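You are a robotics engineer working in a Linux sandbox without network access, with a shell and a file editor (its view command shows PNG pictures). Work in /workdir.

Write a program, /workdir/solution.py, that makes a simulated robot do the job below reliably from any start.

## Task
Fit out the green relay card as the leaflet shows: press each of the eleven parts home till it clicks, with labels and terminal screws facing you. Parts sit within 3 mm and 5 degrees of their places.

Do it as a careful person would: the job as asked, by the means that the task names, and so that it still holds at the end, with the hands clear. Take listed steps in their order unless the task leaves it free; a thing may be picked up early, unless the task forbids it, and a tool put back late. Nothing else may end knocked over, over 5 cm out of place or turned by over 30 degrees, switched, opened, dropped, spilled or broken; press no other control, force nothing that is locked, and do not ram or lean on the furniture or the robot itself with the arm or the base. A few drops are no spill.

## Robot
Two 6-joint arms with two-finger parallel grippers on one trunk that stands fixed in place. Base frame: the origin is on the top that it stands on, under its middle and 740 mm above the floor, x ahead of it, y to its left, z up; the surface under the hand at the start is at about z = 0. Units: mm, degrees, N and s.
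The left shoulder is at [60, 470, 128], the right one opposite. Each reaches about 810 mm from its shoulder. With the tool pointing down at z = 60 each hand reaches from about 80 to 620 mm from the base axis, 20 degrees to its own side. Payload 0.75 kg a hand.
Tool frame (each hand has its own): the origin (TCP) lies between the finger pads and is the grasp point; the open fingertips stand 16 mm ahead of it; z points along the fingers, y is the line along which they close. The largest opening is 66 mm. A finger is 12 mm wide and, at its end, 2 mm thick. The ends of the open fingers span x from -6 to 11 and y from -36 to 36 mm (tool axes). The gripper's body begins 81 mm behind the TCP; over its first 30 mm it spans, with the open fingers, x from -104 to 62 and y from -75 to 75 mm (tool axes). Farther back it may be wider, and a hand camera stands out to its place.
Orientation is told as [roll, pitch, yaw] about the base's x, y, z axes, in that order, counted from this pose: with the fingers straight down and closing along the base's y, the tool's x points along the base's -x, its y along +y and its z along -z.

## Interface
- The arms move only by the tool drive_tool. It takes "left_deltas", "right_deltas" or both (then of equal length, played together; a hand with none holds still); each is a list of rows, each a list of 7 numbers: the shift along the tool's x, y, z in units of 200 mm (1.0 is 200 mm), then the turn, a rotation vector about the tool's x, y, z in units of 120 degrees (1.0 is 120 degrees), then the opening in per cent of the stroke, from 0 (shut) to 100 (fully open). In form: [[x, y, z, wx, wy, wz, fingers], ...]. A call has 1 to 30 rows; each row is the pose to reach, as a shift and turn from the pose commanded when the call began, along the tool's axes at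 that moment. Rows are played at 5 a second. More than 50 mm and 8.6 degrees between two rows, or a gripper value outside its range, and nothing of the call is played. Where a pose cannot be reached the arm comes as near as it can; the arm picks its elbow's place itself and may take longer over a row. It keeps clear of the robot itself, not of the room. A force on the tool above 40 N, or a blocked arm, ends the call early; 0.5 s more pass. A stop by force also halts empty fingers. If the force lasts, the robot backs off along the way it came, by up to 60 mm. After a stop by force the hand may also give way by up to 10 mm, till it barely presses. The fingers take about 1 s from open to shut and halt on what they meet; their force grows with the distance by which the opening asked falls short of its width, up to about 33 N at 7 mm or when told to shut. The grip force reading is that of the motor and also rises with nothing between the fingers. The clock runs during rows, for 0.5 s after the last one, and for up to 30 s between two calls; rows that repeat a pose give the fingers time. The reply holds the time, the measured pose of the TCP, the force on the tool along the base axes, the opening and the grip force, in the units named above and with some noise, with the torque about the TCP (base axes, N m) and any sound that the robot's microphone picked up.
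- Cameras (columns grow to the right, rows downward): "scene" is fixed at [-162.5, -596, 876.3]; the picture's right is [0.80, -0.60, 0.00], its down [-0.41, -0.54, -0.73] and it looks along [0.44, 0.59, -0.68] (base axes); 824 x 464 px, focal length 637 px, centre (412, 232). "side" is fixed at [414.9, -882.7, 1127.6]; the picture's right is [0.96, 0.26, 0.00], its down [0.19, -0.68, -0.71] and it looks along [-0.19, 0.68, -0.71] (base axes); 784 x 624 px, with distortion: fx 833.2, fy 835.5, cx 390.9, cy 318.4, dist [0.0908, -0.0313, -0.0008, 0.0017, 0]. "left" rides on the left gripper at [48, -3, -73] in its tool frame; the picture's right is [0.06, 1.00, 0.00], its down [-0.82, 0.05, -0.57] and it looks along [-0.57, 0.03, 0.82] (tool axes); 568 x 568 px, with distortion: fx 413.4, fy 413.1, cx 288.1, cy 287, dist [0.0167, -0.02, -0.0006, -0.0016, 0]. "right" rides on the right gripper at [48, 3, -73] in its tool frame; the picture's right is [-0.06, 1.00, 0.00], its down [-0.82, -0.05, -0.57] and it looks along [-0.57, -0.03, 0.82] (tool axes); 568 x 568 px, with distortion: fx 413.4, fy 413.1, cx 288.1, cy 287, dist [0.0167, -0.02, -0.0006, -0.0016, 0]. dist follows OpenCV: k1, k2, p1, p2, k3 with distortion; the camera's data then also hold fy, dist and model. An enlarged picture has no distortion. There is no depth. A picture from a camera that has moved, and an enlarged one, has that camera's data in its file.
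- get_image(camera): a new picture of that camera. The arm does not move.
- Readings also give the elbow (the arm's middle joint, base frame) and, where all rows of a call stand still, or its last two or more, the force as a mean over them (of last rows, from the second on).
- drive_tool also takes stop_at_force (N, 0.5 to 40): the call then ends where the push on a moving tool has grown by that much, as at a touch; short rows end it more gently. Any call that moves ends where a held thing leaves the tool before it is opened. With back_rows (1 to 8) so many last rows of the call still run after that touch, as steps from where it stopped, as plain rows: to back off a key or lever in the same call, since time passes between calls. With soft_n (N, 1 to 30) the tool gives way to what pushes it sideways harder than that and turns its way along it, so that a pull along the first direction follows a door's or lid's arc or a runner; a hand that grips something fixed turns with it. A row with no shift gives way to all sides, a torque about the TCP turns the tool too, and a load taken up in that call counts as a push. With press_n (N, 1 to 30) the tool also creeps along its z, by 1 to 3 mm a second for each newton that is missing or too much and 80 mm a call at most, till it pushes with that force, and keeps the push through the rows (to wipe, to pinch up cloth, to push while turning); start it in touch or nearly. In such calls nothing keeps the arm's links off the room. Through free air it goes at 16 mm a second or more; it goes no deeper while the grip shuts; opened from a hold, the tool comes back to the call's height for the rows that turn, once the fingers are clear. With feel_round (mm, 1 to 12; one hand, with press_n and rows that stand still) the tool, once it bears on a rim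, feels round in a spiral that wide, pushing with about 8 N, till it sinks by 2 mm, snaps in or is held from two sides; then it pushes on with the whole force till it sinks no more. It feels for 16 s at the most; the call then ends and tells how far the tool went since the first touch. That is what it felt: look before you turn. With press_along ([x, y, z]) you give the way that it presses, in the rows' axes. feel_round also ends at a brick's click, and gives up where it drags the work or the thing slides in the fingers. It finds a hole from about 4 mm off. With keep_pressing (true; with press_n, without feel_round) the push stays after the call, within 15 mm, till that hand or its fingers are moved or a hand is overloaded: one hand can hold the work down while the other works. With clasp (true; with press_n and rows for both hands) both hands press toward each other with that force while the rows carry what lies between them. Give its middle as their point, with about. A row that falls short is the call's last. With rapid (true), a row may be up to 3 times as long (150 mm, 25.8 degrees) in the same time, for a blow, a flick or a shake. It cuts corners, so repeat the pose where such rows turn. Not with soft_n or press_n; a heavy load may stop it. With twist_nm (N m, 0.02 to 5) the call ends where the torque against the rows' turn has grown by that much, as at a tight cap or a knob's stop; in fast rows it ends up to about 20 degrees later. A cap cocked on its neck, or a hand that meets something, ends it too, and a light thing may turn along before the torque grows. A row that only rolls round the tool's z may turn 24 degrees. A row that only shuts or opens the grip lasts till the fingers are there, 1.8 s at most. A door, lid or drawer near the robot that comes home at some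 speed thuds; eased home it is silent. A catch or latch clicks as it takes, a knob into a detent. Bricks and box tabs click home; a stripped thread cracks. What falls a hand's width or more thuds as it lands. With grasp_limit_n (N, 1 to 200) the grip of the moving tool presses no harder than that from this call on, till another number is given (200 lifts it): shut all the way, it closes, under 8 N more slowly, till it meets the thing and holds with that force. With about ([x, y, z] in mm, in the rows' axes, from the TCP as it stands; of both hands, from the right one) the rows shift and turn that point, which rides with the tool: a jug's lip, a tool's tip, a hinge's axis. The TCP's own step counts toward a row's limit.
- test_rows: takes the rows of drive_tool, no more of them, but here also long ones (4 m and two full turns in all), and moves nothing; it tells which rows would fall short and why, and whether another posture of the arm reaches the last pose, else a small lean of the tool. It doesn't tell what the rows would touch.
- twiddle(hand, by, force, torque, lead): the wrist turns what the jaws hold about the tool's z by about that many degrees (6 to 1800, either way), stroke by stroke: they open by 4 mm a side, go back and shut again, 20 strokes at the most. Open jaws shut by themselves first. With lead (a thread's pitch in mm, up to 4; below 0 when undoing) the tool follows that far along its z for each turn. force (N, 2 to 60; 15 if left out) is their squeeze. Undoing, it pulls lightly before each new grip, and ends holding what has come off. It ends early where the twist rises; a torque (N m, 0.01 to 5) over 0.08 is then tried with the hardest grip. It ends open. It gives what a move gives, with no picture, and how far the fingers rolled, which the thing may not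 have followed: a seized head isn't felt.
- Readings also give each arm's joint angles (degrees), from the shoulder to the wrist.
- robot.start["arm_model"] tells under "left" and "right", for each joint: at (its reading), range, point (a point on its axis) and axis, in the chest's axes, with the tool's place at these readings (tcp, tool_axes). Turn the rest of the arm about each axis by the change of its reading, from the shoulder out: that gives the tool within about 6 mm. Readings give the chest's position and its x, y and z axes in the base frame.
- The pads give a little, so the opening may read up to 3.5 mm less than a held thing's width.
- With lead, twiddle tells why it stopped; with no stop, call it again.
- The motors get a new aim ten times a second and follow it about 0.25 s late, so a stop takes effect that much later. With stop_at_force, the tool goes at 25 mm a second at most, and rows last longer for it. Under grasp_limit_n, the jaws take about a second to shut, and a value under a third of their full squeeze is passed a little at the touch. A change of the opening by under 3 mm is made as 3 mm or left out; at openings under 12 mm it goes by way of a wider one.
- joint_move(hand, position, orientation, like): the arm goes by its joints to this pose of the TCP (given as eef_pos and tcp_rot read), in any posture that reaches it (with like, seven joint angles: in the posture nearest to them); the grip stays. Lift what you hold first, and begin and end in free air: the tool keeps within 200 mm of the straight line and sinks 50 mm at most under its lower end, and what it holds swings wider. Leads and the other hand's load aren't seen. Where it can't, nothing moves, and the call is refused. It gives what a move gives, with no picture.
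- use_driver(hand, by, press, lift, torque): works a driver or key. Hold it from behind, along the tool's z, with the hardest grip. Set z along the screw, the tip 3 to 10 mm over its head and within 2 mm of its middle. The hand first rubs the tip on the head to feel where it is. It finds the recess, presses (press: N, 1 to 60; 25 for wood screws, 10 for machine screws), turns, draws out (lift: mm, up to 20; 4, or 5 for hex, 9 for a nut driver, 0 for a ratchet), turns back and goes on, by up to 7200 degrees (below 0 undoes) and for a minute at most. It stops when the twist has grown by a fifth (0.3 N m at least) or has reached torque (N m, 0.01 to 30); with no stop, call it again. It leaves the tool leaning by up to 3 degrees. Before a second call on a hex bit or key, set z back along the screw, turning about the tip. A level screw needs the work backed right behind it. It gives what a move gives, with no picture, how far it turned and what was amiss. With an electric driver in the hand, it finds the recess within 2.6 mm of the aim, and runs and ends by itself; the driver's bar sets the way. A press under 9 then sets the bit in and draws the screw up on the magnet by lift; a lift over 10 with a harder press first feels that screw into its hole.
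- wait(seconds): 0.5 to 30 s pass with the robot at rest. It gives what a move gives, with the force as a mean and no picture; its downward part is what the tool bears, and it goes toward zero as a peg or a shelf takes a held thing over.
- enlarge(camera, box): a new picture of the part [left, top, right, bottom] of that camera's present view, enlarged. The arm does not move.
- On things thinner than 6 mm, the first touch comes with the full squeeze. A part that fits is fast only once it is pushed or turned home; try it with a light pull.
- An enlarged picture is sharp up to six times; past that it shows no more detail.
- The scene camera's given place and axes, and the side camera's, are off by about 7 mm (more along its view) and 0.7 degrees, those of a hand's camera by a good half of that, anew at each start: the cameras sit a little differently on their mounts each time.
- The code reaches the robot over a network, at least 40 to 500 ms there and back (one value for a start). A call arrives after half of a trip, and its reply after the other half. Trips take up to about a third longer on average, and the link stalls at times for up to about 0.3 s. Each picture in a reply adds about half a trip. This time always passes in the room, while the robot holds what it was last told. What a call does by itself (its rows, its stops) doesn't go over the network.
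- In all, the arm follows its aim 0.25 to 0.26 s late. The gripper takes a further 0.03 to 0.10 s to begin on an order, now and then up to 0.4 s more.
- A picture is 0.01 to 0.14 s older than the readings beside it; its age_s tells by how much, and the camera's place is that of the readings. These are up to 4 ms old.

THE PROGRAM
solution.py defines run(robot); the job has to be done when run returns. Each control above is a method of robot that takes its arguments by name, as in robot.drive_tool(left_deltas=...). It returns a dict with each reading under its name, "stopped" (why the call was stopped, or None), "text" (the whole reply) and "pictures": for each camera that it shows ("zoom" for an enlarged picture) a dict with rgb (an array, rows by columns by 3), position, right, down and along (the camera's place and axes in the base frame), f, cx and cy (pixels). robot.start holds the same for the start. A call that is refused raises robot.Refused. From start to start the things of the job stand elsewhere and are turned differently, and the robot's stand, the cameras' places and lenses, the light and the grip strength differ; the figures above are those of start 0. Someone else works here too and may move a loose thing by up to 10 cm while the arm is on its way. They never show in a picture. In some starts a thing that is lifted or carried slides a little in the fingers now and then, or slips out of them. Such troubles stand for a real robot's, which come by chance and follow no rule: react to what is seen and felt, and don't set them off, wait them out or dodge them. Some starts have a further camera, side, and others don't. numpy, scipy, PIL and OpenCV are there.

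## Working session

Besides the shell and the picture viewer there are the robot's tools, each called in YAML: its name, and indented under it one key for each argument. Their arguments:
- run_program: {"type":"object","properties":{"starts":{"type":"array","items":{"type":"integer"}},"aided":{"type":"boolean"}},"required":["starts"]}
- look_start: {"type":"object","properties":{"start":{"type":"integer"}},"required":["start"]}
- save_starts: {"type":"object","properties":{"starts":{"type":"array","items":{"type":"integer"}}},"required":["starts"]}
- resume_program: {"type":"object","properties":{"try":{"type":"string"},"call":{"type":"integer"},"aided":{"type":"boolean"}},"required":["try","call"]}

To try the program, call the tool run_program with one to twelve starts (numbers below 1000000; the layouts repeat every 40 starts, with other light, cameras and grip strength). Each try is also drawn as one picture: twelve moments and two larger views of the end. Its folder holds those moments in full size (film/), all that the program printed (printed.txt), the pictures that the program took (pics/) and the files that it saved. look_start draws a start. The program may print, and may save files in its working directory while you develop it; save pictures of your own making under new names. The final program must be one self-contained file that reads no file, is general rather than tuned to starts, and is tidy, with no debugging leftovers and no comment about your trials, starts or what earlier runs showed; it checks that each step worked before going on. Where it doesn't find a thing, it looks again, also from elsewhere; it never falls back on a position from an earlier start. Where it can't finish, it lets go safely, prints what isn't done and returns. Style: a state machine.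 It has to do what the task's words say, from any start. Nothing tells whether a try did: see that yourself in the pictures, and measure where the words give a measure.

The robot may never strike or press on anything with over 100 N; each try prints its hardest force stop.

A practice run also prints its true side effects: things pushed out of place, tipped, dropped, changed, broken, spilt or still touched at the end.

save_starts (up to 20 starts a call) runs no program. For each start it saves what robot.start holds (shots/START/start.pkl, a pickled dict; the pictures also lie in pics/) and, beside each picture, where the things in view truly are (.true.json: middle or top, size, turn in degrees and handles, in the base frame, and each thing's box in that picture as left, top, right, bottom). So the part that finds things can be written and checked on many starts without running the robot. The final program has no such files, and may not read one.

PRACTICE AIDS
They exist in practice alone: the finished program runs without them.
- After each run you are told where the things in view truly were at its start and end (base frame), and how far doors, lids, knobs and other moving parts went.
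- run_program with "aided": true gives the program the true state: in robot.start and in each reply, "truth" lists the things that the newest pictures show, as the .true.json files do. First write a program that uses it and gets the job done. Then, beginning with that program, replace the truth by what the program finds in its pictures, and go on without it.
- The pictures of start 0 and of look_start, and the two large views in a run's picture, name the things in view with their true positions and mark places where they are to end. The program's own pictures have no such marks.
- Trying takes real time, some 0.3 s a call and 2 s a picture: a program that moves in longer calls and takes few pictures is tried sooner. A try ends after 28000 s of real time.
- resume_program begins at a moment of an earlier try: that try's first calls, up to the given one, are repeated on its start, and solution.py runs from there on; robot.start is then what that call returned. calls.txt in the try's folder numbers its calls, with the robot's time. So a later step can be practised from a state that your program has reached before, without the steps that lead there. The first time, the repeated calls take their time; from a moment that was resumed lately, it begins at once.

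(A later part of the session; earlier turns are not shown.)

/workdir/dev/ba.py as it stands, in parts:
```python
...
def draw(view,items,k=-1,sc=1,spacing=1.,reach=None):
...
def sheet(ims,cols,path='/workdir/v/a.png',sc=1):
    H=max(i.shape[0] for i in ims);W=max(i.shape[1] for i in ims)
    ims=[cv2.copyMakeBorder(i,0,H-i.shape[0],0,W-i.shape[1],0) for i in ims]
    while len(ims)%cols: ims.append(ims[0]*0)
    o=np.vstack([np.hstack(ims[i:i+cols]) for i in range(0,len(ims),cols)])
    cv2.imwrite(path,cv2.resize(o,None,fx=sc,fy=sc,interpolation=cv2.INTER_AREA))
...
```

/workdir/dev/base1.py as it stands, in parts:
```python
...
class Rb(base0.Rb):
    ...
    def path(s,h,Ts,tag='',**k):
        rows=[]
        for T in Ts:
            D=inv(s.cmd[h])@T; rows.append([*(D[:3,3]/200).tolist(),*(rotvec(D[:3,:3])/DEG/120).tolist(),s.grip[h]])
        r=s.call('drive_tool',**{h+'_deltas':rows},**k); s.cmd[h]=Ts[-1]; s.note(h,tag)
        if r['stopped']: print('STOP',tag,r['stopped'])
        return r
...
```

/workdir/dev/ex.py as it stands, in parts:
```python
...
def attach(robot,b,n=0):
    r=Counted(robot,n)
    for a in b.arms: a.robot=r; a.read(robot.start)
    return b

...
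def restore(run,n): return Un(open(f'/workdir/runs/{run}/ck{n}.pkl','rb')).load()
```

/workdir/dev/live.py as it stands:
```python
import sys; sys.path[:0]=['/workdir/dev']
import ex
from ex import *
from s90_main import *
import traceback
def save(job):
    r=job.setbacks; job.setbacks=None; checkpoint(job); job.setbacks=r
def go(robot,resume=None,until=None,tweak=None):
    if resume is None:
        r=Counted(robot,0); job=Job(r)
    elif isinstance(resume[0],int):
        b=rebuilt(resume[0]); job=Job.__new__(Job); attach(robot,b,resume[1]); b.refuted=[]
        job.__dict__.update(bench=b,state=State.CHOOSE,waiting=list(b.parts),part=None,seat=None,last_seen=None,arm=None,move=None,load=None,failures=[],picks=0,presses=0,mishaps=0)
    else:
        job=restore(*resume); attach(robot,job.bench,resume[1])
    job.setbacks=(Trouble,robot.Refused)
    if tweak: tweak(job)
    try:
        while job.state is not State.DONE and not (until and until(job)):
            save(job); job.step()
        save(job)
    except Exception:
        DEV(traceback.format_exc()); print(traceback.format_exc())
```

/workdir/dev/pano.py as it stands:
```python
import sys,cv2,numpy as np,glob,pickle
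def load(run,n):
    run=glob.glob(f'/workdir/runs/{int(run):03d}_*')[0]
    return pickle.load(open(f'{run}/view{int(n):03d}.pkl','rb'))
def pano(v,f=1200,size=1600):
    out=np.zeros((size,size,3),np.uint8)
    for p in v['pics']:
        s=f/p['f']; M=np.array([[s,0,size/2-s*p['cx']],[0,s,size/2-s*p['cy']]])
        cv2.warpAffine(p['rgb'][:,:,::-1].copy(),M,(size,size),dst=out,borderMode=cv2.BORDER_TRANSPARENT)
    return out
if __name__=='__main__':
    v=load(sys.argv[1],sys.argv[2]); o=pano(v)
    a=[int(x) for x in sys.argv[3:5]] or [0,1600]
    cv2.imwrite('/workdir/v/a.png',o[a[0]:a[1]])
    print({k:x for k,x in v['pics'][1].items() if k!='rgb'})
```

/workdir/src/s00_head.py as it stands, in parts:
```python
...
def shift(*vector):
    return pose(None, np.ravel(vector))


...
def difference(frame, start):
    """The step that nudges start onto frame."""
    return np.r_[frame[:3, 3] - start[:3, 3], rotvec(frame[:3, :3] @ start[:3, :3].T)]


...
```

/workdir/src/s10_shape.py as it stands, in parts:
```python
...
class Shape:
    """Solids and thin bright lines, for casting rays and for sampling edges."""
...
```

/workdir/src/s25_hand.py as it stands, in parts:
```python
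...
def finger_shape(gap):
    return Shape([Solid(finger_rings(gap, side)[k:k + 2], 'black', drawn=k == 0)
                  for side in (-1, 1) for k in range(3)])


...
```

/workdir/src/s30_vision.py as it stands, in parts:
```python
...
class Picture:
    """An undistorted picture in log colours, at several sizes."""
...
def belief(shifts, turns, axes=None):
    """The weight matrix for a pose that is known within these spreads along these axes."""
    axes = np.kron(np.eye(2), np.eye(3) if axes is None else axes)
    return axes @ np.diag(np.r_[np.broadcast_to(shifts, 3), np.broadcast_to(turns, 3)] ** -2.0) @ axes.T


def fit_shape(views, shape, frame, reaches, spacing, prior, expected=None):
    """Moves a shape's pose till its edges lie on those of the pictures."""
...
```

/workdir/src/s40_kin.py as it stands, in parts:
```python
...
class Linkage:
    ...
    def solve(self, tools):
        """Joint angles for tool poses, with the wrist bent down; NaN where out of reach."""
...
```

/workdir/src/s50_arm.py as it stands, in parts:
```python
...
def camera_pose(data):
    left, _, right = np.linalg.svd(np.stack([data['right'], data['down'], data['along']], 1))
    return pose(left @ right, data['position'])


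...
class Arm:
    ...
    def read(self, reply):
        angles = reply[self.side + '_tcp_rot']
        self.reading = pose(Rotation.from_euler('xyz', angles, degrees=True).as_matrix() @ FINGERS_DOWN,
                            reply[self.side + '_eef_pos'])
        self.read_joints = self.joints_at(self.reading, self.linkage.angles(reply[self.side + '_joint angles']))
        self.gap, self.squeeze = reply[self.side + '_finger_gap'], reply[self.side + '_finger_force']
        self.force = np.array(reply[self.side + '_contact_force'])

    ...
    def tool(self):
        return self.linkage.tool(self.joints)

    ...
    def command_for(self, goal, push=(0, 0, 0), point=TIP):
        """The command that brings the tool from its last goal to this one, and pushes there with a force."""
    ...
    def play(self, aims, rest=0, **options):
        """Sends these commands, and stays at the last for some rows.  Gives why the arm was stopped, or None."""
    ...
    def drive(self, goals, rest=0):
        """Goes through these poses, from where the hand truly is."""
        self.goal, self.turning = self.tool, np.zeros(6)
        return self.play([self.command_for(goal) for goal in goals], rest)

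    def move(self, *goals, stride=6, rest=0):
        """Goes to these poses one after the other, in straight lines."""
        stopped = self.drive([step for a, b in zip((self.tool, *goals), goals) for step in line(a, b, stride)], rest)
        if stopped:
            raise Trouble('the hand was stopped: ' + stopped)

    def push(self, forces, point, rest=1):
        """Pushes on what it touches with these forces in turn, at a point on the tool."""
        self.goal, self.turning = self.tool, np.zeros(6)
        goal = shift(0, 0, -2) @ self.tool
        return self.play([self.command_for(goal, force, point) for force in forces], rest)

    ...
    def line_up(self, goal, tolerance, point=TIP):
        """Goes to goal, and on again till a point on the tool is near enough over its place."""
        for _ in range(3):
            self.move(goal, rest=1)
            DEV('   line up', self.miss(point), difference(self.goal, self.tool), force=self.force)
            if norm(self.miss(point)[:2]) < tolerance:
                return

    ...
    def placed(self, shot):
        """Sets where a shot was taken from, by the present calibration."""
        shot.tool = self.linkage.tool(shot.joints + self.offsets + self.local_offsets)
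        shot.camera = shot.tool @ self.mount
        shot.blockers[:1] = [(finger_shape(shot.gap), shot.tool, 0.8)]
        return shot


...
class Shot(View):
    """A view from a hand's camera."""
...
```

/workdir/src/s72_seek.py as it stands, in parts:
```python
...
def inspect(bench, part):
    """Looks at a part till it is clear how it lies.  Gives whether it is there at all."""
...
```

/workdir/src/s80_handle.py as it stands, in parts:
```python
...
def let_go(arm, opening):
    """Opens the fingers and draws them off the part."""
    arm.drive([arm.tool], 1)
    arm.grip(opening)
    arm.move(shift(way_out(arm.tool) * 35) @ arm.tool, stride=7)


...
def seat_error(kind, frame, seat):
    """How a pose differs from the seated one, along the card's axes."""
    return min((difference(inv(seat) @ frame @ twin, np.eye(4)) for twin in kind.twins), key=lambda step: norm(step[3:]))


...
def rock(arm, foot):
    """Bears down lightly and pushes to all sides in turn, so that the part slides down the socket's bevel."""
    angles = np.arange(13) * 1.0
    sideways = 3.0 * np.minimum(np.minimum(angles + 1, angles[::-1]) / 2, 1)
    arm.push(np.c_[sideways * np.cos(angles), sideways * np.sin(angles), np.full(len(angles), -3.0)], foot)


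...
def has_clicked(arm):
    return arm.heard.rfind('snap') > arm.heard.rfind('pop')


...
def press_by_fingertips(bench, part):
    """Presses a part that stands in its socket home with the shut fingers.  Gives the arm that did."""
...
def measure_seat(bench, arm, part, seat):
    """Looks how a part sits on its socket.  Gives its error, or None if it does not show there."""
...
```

View /workdir/v/a.png

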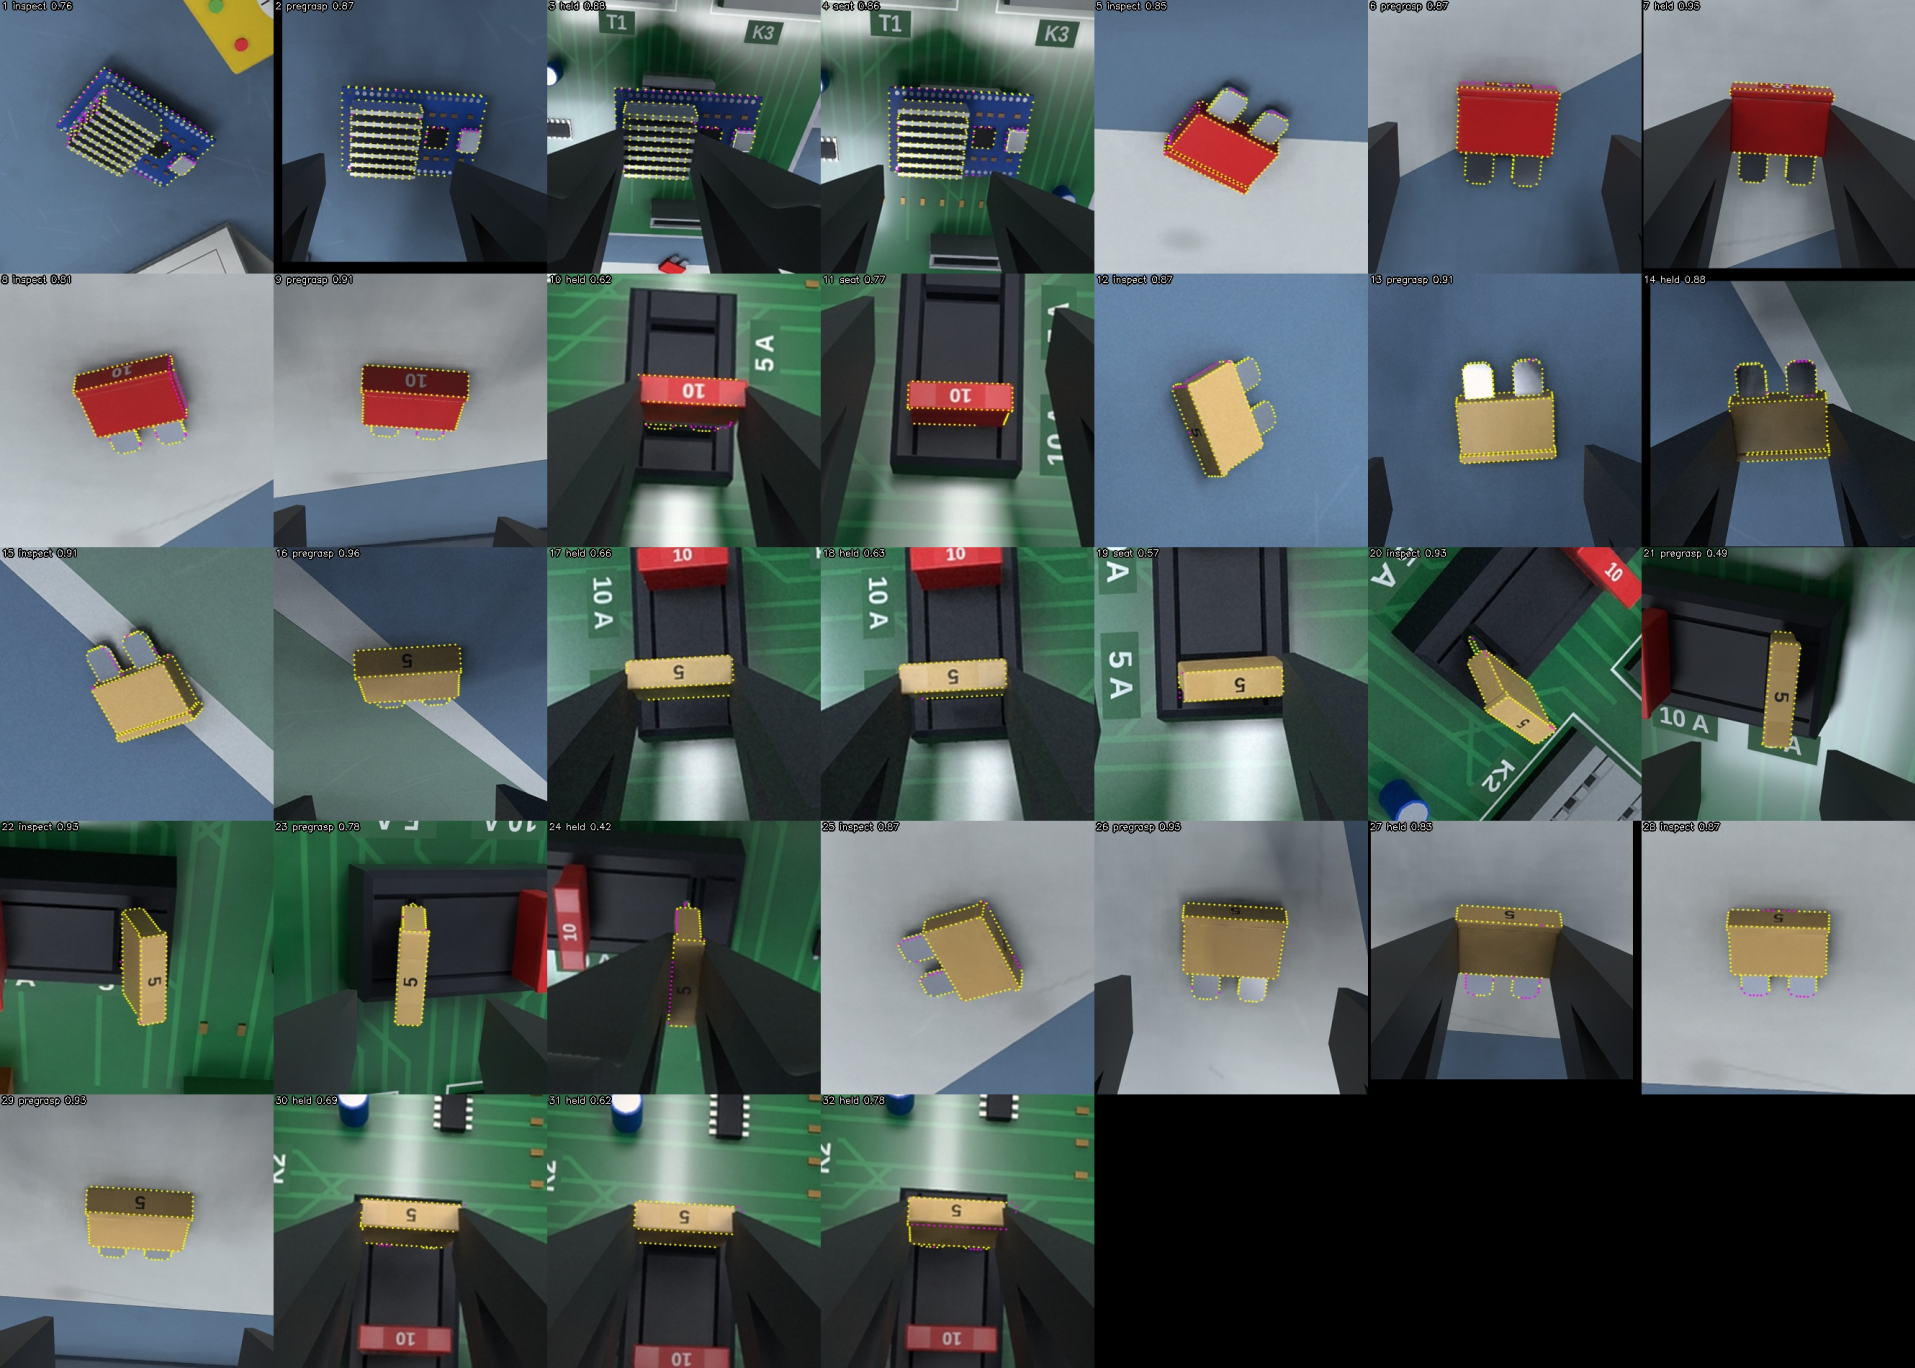

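```bash
cd /workdir; cat >> dev/live.py <<'E'
def true(arm,name):
    o=arm.robot.get_image(camera=arm.side); t=o['truth']
    if isinstance(t,dict): t=t.get('things') or [x for v in t.values() for x in (v['things'] if isinstance(v,dict) else v)]
    return [{k:v for k,v in x.items() if k not in('name','box')} for x in t if name in x['name']]
def load(robot,run,n):
    job=restore(run,n); attach(robot,job.bench,n); job.setbacks=(Trouble,robot.Refused); return job
E
cat > solution.py <<'E'
import sys; sys.path.insert(0,'/workdir/dev')
from live import *
def run(robot):
    j=load(robot,'020_start0',132); a=j.arm; b=j.bench; p=j.part
    DEV(true(a,'fuse'))
    foot=j.load.frame[:3,3]; err=lambda: seat_error(p.kind,a.tool@j.load.frame,j.move.target)
    for f in (4,8):
        a.push([-f*EZ],foot,2); DEV(f,err(),a.force,true(a,'beige'))
    rock(a,foot); DEV('rock',err(),a.force,true(a,'beige'))
    a.push([-8*EZ],foot,2); DEV(8,err(),a.force,true(a,'beige'))
    p.frame=a.tool@j.load.frame
    let_go(a,26); DEV(true(a,'beige'))
    inspect(b,p); DEV(seat_error(p.kind,p.frame,j.seat))
    if not has_clicked(a):
        a=press_by_fingertips(b,p); DEV(true(a,'beige')); measure_seat(b,a,p,j.seat)
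E
```

```text
(no output)
```

resume_program:
  try: "020_start0"
  call: 132
  aided: true

```text
start 0: the program ran to its end; ended at 299 s after 32 calls; force stops 1, the hardest at 40 N; side effects: none; picture: runs/021_start0/film.png
truly, at the start (base frame, mm): plug-in relay middle [412.0, 376.0, 21.0], turned -79.0 degrees; plug-in relay middle [170.0, 252.0, 21.0], turned 99.0 degrees; plug-in relay middle [200.0, 390.0, 21.0], turned -32.0 degrees; timer module middle [345.0, 341.0, 24.0], turned 84.0 degrees; processor module middle [376.0, 270.0, 11.0], turned 11.0 degrees; orange terminal block middle [366.0, -32.0, 12.0], turned -176.0 degrees; green terminal block middle [141.0, -98.0, 8.0], turned -123.0 degrees; grey terminal block middle [242.0, -202.0, 12.0], turned -157.0 degrees; red fuse middle [122.0, -1.0, 3.0], turned 149.0 degrees; beige fuse middle [167.0, -162.0, 3.0], turned -67.0 degrees; fuse cover middle [377.0, 117.0, 16.0], turned 30.0 degrees; clogged element middle [390.0, -440.0, 18.0], turned 90.0 degrees; leaflet middle [541.0, -560.0, 133.0], turned -90.0 degrees; scrap tray middle [280.0, -365.0, 15.0], turned -90.0 degrees; parts holder middle [310.0, -135.0, 7.0], turned -90.0 degrees
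truly, at the end (base frame, mm): plug-in relay middle [412.0, 376.0, 21.0], turned -79.0 degrees; plug-in relay middle [170.0, 252.0, 21.0], turned 99.0 degrees; plug-in relay middle [200.0, 390.0, 21.0], turned -32.0 degrees; timer module middle [345.0, 341.0, 24.0], turned 84.0 degrees; processor module middle [252.0, 15.0, 27.0], turned -90.0 degrees; orange terminal block middle [366.0, -32.0, 12.0], turned -176.0 degrees; green terminal block middle [141.0, -98.0, 8.0], turned -123.0 degrees; grey terminal block middle [242.0, -202.0, 12.0], turned -157.0 degrees; red fuse middle [252.0, 145.0, 31.0], turned -89.0 degrees; beige fuse middle [253.0, 113.0, 34.0], turned 90.0 degrees; fuse cover middle [377.0, 117.0, 16.0], turned 30.0 degrees; clogged element middle [390.0, -440.0, 18.0], turned 90.0 degrees; scrap tray middle [280.0, -365.0, 15.0], turned -90.0 degrees; parts holder middle [310.0, -135.0, 7.0], turned -90.0 degrees; leaflet middle [543.0, 51.0, 133.0], turned -90.0 degrees; leaflet middle [541.0, -560.0, 133.0], turned -90.0 degrees
```

```bash
cd /workdir; grep -v "snap [0-9]" runs/021_start0/log.txt | cut -c1-420
```

```text
 207 #133 [{'centre': [252.0, 145.0, 31.0], 'size': [5.0, 19.0, 19.0], 'yaw': -89.0, 'tilt': 1, 'foot_top_z': [21.0, 40.0]}, {'centre': [252.0, 119.0, 38.0], 'size': [5.0, 19.0, 19.0], 'yaw': 90.0, 'tilt': 3, 'foot_top_z': [28.0, 48.0]}, {'centre': [377.0, 117.0, 16.0], 'size': [53.0, 33.0, 31.0], 'yaw': 30.0, 'tilt': 0, 'foot_top_z': [0.0, 31.0]}]
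 210 #135 4 [1.5 0.8 2.7 | 0.2 -0.7 -0.2] [1.00 3.0 7.6] [{'centre': [252.0, 118.0, 37.0], 'size': [5.0, 19.0, 19.0], 'yaw': 90.0, 'tilt': 3, 'foot_top_z': [27.0, 46.0]}]
 213 #137 8 [1.6 1.1 2.2 | 0.5 -0.8 -0.4] [2.9 6.3 11.2] [{'centre': [252.0, 118.0, 36.0], 'size': [5.0, 19.0, 19.0], 'yaw': 90.0, 'tilt': 3, 'foot_top_z': [26.0, 46.0]}]
 219 #139 rock [1.1 0.7 0.7 | 0.7 -1.1 -0.6] [2.8 5.9 8.0] [{'centre': [252.0, 118.0, 35.0], 'size': [5.0, 19.0, 19.0], 'yaw': 89.0, 'tilt': 5, 'foot_top_z': [25.0, 45.0]}]
 222 #141 8 [1.3 1.1 0.3 | 0.9 -1.5 -0.7] [4.0 7.4 12.5] [{'centre': [252.0, 118.0, 34.0], 'size': [5.0, 19.0, 19.0], 'yaw': 89.0, 'tilt': 6, 'foot_top_z': [24.0, 44.0]}]
 228 #145 [{'centre': [254.0, 117.0, 36.0], 'size': [5.0, 19.0, 19.0], 'yaw': 89.0, 'tilt': 18, 'foot_top_z': [24.0, 47.0]}]
 232 #147 register q=0.89 support=976.62 tool=[-0.3 -1.0 -1.9 | 0.0 -0.1 -0.1]
 233 #147 inspect beige fuse [0.75 0.66 0.60 0.48] [242.0 112.1 27.9 | -13.3 6.7 -100.7] moved=[7.7 0.29]
 238 #149 register q=0.91 support=979.85 tool=[0.9 0.1 0.1 | 0.0 0.1 -0.1]
 239 #149 inspect beige fuse [0.93 0.52 0.48 0.42] [244.5 116.3 26.2 | 19.5 -3.4 89.5] moved=[3.2 0.38]
 239 #149 [-0.1 0.0 4.9 | -10.2 14.6 0.1]
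 249 #152 register q=0.92 support=970.27 tool=[-0.5 0.5 -0.0 | -0.1 0.1 -0.0]
 251 #153    line up [0.97 -2.9 2.1] [0.9 -2.8 2.2 | -0.5 -0.2 -0.1] force=[0.80 -0.20 0.80]
 252 #154    line up [-1.01 1.12 -1.47] [-1.0 1.1 -1.5 | 0.1 0.1 -0.1] force=[-0.70 1.50 -0.60]
 253 #155    line up [-0.43 0.39 -0.25] [-0.4 0.4 -0.3 | 0.1 0.1 0.2] force=[0.50 -2.1 -0.20]
 256 #157    press 17 [0.07 -1.46 -0.84] force=[0.90 -3.0 25.4] gap=0.00 stopped=None
 257 #158    press 26 [-0.43 -3.1 -1.41] force=[-0.10 -3.7 34.2] gap=0.00 stopped=None
 259 #159    press 32 [0.35 -5.2 -0.91] force=[0.40 -0.30 0.80] gap=0.00 stopped=stopped in row 3 (left hand): the force on the tool passed its limit at 40 N (the readings are from after the stop); the commanded pose is now the measured one
 264 #163 [{'centre': [253.0, 113.0, 34.0], 'size': [5.0, 19.0, 19.0], 'yaw': 90.0, 'tilt': 38, 'foot_top_z': [24.0, 44.0]}]
 265 #164 register q=0.85 support=733.39 tool=[0.2 -0.0 -0.0 | 0.1 -0.1 0.0]
 265 #164 seat 0.88 [-0.2 -0.2 8.1 | -5.8 30.2 1.5]
```

```bash
cd /workdir; python - <<'E'
p='src/s50_arm.py'; s=open(p).read()
s=s.replace('''        goal = shift(0, 0, -2) @ self.tool
        return self.play([self.command_for(goal, force, point) for force in forces], rest)''','''        return self.play([self.command_for(self.goal, force, point) for force in forces], rest)''')
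open(p,'w').write(s)
p='dev/live.py'; s=open(p).read()
s=s.replace("return [{k:v for k,v in x.items() if k not in('name','box')} for x in t if name in x['name']]","return ' '.join(f\"T{x['centre']} yaw {x['yaw']} tilt {x['tilt']}\" for x in t if name in x['name'])")
open(p,'w').write(s)
E
cat > solution.py <<'E'
import sys; sys.path.insert(0,'/workdir/dev')
from live import *
def run(robot):
    j=load(robot,'020_start0',132); a=j.arm; b=j.bench; p=j.part
    j.load.frame=inv(a.tool)@shift(0,0,3.7)@a.tool@j.load.frame
    foot=j.load.frame[:3,3]; err=lambda: seat_error(p.kind,a.tool@j.load.frame,j.seat)
    for off in ((0,0),(0,1.2),(0,-1.2),(0,2.2)):
        a.move(shift(0,0,13-err()[2])@a.tool)
        goal=shift(j.seat[:3,:2]@off)@j.move.target@inv(j.load.frame)
        a.line_up(shift(0,0,9.5)@goal,.8,foot)
        a.move(shift(0,0,3)@goal,stride=2); DEV('down',off,err(),a.force,true(a,'beige'))
        a.push([-6*EZ],foot,2); DEV(6,err(),a.force)
        t=np.arange(13.); s=3*np.minimum(np.minimum(t+1,t[::-1])/2,1)
        a.push(np.c_[s*np.cos(t),s*np.sin(t),0*t-8],foot); DEV('rock',err(),a.force,true(a,'beige'))
        a.push([-12*EZ],foot,2); DEV(12,err(),a.force,true(a,'beige'))
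        a.drive([a.tool],1)
        if has_clicked(a): break
E
```

```text
(no output)
```

resume_program:
  try: "020_start0"
  call: 132
  aided: true

```text
start 0: the program ran to its end; ended at 309 s after 47 calls; force stops 0; side effects: w fuse beige is still touched; picture: runs/022_start0/film.png
truly, at the start (base frame, mm): plug-in relay middle [412.0, 376.0, 21.0], turned -79.0 degrees; plug-in relay middle [170.0, 252.0, 21.0], turned 99.0 degrees; plug-in relay middle [200.0, 390.0, 21.0], turned -32.0 degrees; timer module middle [345.0, 341.0, 24.0], turned 84.0 degrees; processor module middle [376.0, 270.0, 11.0], turned 11.0 degrees; orange terminal block middle [366.0, -32.0, 12.0], turned -176.0 degrees; green terminal block middle [141.0, -98.0, 8.0], turned -123.0 degrees; grey terminal block middle [242.0, -202.0, 12.0], turned -157.0 degrees; red fuse middle [122.0, -1.0, 3.0], turned 149.0 degrees; beige fuse middle [167.0, -162.0, 3.0], turned -67.0 degrees; fuse cover middle [377.0, 117.0, 16.0], turned 30.0 degrees; clogged element middle [390.0, -440.0, 18.0], turned 90.0 degrees; leaflet middle [541.0, -560.0, 133.0], turned -90.0 degrees; scrap tray middle [280.0, -365.0, 15.0], turned -90.0 degrees; parts holder middle [310.0, -135.0, 7.0], turned -90.0 degrees
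truly, at the end (base frame, mm): plug-in relay middle [412.0, 376.0, 21.0], turned -79.0 degrees; plug-in relay middle [170.0, 252.0, 21.0], turned 99.0 degrees; plug-in relay middle [200.0, 390.0, 21.0], turned -32.0 degrees; timer module middle [345.0, 341.0, 24.0], turned 84.0 degrees; processor module middle [252.0, 15.0, 27.0], turned -90.0 degrees; orange terminal block middle [366.0, -32.0, 12.0], turned -176.0 degrees; green terminal block middle [141.0, -98.0, 8.0], turned -123.0 degrees; grey terminal block middle [242.0, -202.0, 12.0], turned -157.0 degrees; red fuse middle [252.0, 145.0, 31.0], turned -89.0 degrees; beige fuse middle [240.0, 111.0, 31.0], turned -83.0 degrees; fuse cover middle [377.0, 117.0, 16.0], turned 30.0 degrees; parts holder middle [310.0, -135.0, 7.0], turned -90.0 degrees; leaflet middle [543.0, 51.0, 133.0], turned -90.0 degrees
```

```bash
cd /workdir; grep -v "snap [0-9]" runs/022_start0/log.txt | cut -c1-220
```

```text
   4 #134    line up [0.68 -1.51 -4.0] [0.7 -1.3 -3.9 | -0.5 0.0 -0.1] force=[0.40 0.60 1.10]
   5 #135    line up [1.19 0.74 -1.14] [1.2 0.7 -1.1 | 0.0 -0.0 -0.1] force=[-1.00 1.20 0.70]
   6 #136    line up [0.52 0.61 0.04] [0.5 0.5 -0.0 | 0.3 0.2 -0.3] force=[-1.00 -1.20 0.70]
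  10 #138 down (0, 0) [-0.9 -0.6 6.9 | 0.2 0.3 0.2] [-0.60 -2.8 6.0] T[252.0, 118.0, 37.0] yaw 90.0 tilt 4
  11 #139 6 [-0.4 -0.6 6.7 | -0.0 0.3 0.3] [2.8 6.4 4.2]
  15 #141 rock [3.9 -0.7 4.1 | -0.4 -0.5 0.4] [0.60 1.50 9.0] T[252.0, 116.0, 36.0] yaw 89.0 tilt 20
  19 #143 12 [9.1 -0.9 0.5 | -1.0 -1.5 0.8] [2.1 3.0 8.6] T[252.0, 113.0, 34.0] yaw 88.0 tilt 40
  22 #146    line up [0.95 1.07 1.89] [0.9 0.9 1.8 | 0.3 -0.2 0.0] force=[-2.1 -3.9 1.00]
  23 #147    line up [0.55 -0.38 0.34] [0.5 -0.4 0.3 | -0.0 -0.0 -0.2] force=[0.40 0.80 -2.6]
  25 #149 down (0, 1.2) [1.1 0.0 1.9 | 0.0 -0.3 0.4] [-0.20 -0.50 1.30] T[253.0, 121.0, 36.0] yaw 89.0 tilt 43
  27 #150 6 [1.9 -0.1 1.5 | -0.2 -0.4 0.7] [1.60 4.1 5.2]
  31 #152 rock [8.7 -3.1 -5.8 | -0.9 -1.9 1.5] [1.20 -0.60 4.3] T[250.0, 115.0, 32.0] yaw 83.0 tilt 72
  33 #154 12 [14.1 -5.3 -10.0 | -1.5 -3.1 2.3] [1.00 1.40 8.6] T[248.0, 110.0, 31.0] yaw 11.0 tilt 90
  38 #157    line up [0.77 0.78 0.09] [0.8 0.7 0.1 | 0.1 -0.1 0.1] force=[0.50 0.50 2.5]
  38 #158    line up [1.69 0.94 0.97] [1.6 0.9 0.9 | 0.2 -0.2 -0.2] force=[-1.90 -3.2 0.30]
  39 #159    line up [-0.14 -0.66 -0.66] [-0.1 -0.6 -0.6 | -0.2 0.1 -0.1] force=[-1.30 -1.60 0.10]
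  43 #161 down (0, -1.2) [1.2 -1.8 1.6 | 0.2 -0.1 0.2] [-0.10 -0.30 0.30] T[251.0, 122.0, 43.0] yaw -83.0 tilt 93
  44 #162 6 [3.9 -5.2 -1.1 | -0.3 -0.8 0.8] [0.10 0.20 0.90]
  49 #164 rock [11.9 -12.7 -10.1 | -1.1 -2.9 1.8] [-2.8 -4.3 1.40] T[241.0, 112.0, 31.0] yaw -53.0 tilt 92
  52 #166 12 [15.2 -13.7 -12.0 | -1.1 -3.5 2.7] [2.8 5.9 8.2] T[240.0, 109.0, 31.0] yaw -83.0 tilt 101
  57 #169    line up [0.96 2.4 1.39] [0.9 2.3 1.3 | 0.3 0.0 -0.2] force=[-1.20 -3.9 1.40]
  58 #170    line up [0.63 2.0 1.18] [0.6 1.9 1.1 | 0.2 0.0 -0.1] force=[-1.10 -3.8 0.40]
  59 #171    line up [0.51 0.87 1.68] [0.4 0.7 1.6 | 0.3 -0.1 -0.2] force=[-1.60 -3.8 -0.70]
  62 #173 down (0, 2.2) [0.5 2.0 2.5 | -0.1 -0.0 -0.0] [1.30 0.90 1.20] T[255.0, 122.0, 46.0] yaw -91.0 tilt 104
  63 #174 6 [3.9 -1.4 -0.1 | -0.6 -1.0 0.6] [0.90 1.20 0.50]
  67 #176 rock [11.3 -12.8 -11.4 | -1.5 -3.2 1.9] [-0.70 -1.00 4.2] T[241.0, 113.0, 31.0] yaw -81.0 tilt 101
  70 #178 12 [13.0 -13.5 -11.7 | -1.4 -3.3 2.8] [3.4 10.5 9.6] T[240.0, 111.0, 31.0] yaw -83.0 tilt 103
```

```bash
cd /workdir; ls runs/020_start0/pics | grep png | tr '\n' ' '; ls runs/020_start0/ck* | xargs -n1 basename | tr '\n' ' '; grep -n enlarge runs/020_start0/calls.txt | awk '{print $1}' | cut -d: -f2 | tr '\n' ' '; sed -n 1,53p dev/ba.py | grep -A14 "def draw\|def sheet"
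```

```text
051_zoom.png 055_zoom.png 057_zoom.png 065_zoom.png 076_zoom.png 078_zoom.png 081_zoom.png 089_zoom.png 096_zoom.png 099_zoom.png 108_zoom.png 117_zoom.png 121_zoom.png 124_zoom.png 132_zoom.png 139_zoom.png 142_zoom.png 149_zoom.png 157_zoom.png 168_zoom.png 170_zoom.png 175_zoom.png 177_zoom.png 181_zoom.png 191_zoom.png 200_zoom.png 202_zoom.png 211_zoom.png 217_zoom.png 219_zoom.png 227_zoom.png 234_zoom.png 239_zoom.png ck103.pkl ck110.pkl ck112.pkl ck119.pkl ck132.pkl ck137.pkl ck138.pkl ck140.pkl ck144.pkl ck146.pkl ck155.pkl ck158.pkl ck164.pkl ck166.pkl ck174.pkl ck180.pkl ck182.pkl ck189.pkl ck202.pkl ck39.pkl ck42.pkl ck48.pkl ck54.pkl ck58.pkl ck59.pkl ck61.pkl ck68.pkl ck74.pkl ck76.pkl ck83.pkl ck89.pkl ck93.pkl ck94.pkl ck97.pkl 4 6 8 11 13 15 17 19 21 23 27 29 31 33 35 37 39 42 44 50 59 61 63 70 76 78 86 94 97 99 106 112 115 121 128 138 140 144 146 149 158 166 168 176 182 184 191 198 202 def draw(view,items,k=-1,sc=1,spacing=1.,reach=None):
    pic=view.pictures[k]; im=cv2.resize(pic.rgb[:,:,::-1].copy(),None,fx=sc,fy=sc,interpolation=cv2.INTER_CUBIC)
    for shape,frame in items:
        o=view.outline(shape,frame,spacing)
        if not len(o.points): continue
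        uv=(pic.pixels(apply(inv(view.camera)@frame,o.points))+.5)*sc-.5
        ok=np.ones(len(uv),bool)
        if reach:
            pl,m,g=find_edges(view,frame,o,reach); e=dot(pl,apply(frame,o.points)-view.camera[:3,3]); ok=(m>.2)&(np.abs(e)<np.hypot(.3,.7*g))
        for q,good in zip(uv,ok):
            cv2.circle(im,(int(q[0]*16),int(q[1]*16)),14,(0,255,255) if good else (255,0,255),-1,cv2.LINE_AA,4)
    return im
def sheet(ims,cols,path='/workdir/v/a.png',sc=1):
    H=max(i.shape[0] for i in ims);W=max(i.shape[1] for i in ims)
    ims=[cv2.copyMakeBorder(i,0,H-i.shape[0],0,W-i.shape[1],0) for i in ims]
    while len(ims)%cols: ims.append(ims[0]*0)
    o=np.vstack([np.hstack(ims[i:i+cols]) for i in range(0,len(ims),cols)])
    cv2.imwrite(path,cv2.resize(o,None,fx=sc,fy=sc,interpolation=cv2.INTER_AREA))
def bundle(build,par,free,views,frames,reaches,spacing,sd=1.5,prior=None):
    par=dict(par); par0=dict(par); free=list(free); n=len(free)
    for reach in reaches:
        sh=build(par); G=sh.edge_table()[0]
        dG=np.array([(build({**par,k:par[k]+.01}).edge_table()[0]-G)[:,:2]/.01 for k in free])
        rows=[]
        for i,(v,fr) in enumerate(zip(views,frames)):
            fr=frames[i]=fit_shape([v],sh,fr,[reach],spacing,belief(20,.2) if prior is None else prior).frame
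            o=v.outline(sh,fr,spacing); pl,m,g=find_edges(v,fr,o,reach)
```

```bash
cd /workdir; cat >> dev/live.py <<'E'
import glob,json,re
def recall(run,call,gap=None,side=None):
    """job at the last checkpoint before a call, and the shot of that call"""
    d=f'/workdir/runs/{run}'; calls=[int(l.split()[0]) for l in open(d+'/calls.txt') if 'enlarge' in l]
    files=sorted(glob.glob(d+'/pics/*_zoom.png'),key=lambda f:int(f.split('/')[-1].split('_')[0])); f=dict(zip(calls[::-1],files[::-1]))[call]
    job=restore(run,max(n for n in (int(re.findall(r'ck(\d+)',c)[0]) for c in glob.glob(d+'/ck*.pkl')) if n<call))
    info={}
    try: info=json.loads([l for l in open(d+'/looks.txt') if l.startswith(f'{call} ')][0].split(' ',1)[1])
    except Exception: pass
    b=job.bench; a=getattr(b,side or info.get('side') or job.arm.side)
    data=json.load(open(f.replace('.png','.json'))); data['rgb']=cv2.imread(f)[:,:,::-1].copy()
    a.local_offsets=np.array(info.get('local',np.zeros(6))); a.gap=gap if gap is not None else info.get('gap',a.gap)
    a.read_joints=a.linkage.solve(camera_pose(data)@inv(a.told_mount))
    return job,a.placed(Shot(None,[Picture(data,a.balance)],arm=a,joints=a.read_joints,gap=a.gap))
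_look=Arm.look
def _logged(self,*a,**k):
    s=_look(self,*a,**k)
    with open('looks.txt','a') as f: print(devlog.CALLS[0],json.dumps(dict(side=self.side,gap=self.gap,local=self.local_offsets.tolist())),file=f)
    return s
Arm.look=_logged
E
cat > /tmp/t.py <<'E'
import sys; sys.path.insert(0,'/workdir/dev')
from live import *
devlog.ON[0]=False; ims=[]
for c,g,side in ((78,32.6,'left'),(70,17.8,'left'),(86,17.8,'left'),(115,32.6,'right'),(106,17.8,'right'),(121,17.8,'right')):
    j,s=recall('020_start0',c,g,side); s.blockers=[]; a=s.arm
    ims.append(cv2.resize(ba.draw(s,[(finger_shape(g),s.tool)]),(560,560)))
    for k in(0,3):
        f=fit_shape([s],Shape(finger_shape(g).solids[k:k+3]),s.tool,[3,2,1,1],.7,belief(5,.1*DEG)); print(c,f.quality,difference(inv(s.tool)@f.frame,np.eye(4))*U)
    print(difference(a.mount,a.told_mount)*U,difference(j.bench.calibration.mounts[a][0],a.told_mount)*U)
ba.sheet(ims,3)
E
python /tmp/t.py
```

```text
78 0.8488195501928668 [-0.02  0.37  0.4   0.    0.01 -0.01]
78 0.8072775914506202 [ 0.32  0.26 -0.3  -0.    0.   -0.  ]
[-0.39 -1.57  0.5  -0.21 -0.09 -0.11] [-0.19 -2.16  0.21 -0.33 -0.2  -0.04]
70 0.8386749445991285 [ 1.53  0.58 -3.25 -0.04 -0.02 -0.05]
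70 0.8211329216098053 [-0.67  0.58  1.74 -0.    0.02 -0.03]
[-0.39 -1.57  0.5  -0.21 -0.09 -0.11] [-0.19 -2.16  0.21 -0.33 -0.2  -0.04]
86 0.7050018946810293 [ 2.13  0.6  -4.96  0.02  0.05 -0.07]
86 0.9082416236163232 [-0.85  0.74  1.94  0.06 -0.   -0.06]
[-0.39 -1.57  0.5  -0.21 -0.09 -0.11] [-0.19 -2.16  0.21 -0.33 -0.2  -0.04]
115 0.992370412942123 [ 0.45 -1.28  0.02  0.    0.   -0.  ]
115 0.9656963584845367 [ 0.04 -1.13  0.93  0.    0.01  0.01]
[ 6.26  4.44 -6.98  0.26  0.25  0.21] [ 6.19  5.34 -6.95  0.1   0.05  0.02]
106 0.7872232478383303 [ 2.27 -0.75 -4.32  0.03  0.02  0.01]
106 0.9338593161425441 [ 0.14 -0.96  0.26  0.02  0.    0.01]
[ 6.26  4.44 -6.98  0.26  0.25  0.21] [ 6.19  5.34 -6.95  0.1   0.05  0.02]
121 0.8774802685114365 [-0.37 -1.54  1.38 -0.02  0.02  0.04]
121 0.7706611271649063 [ 1.53 -1.19 -2.67 -0.02  0.03  0.05]
[ 6.26  4.44 -6.98  0.26  0.25  0.21] [ 6.19  5.34 -6.95  0.1   0.05  0.02]
```

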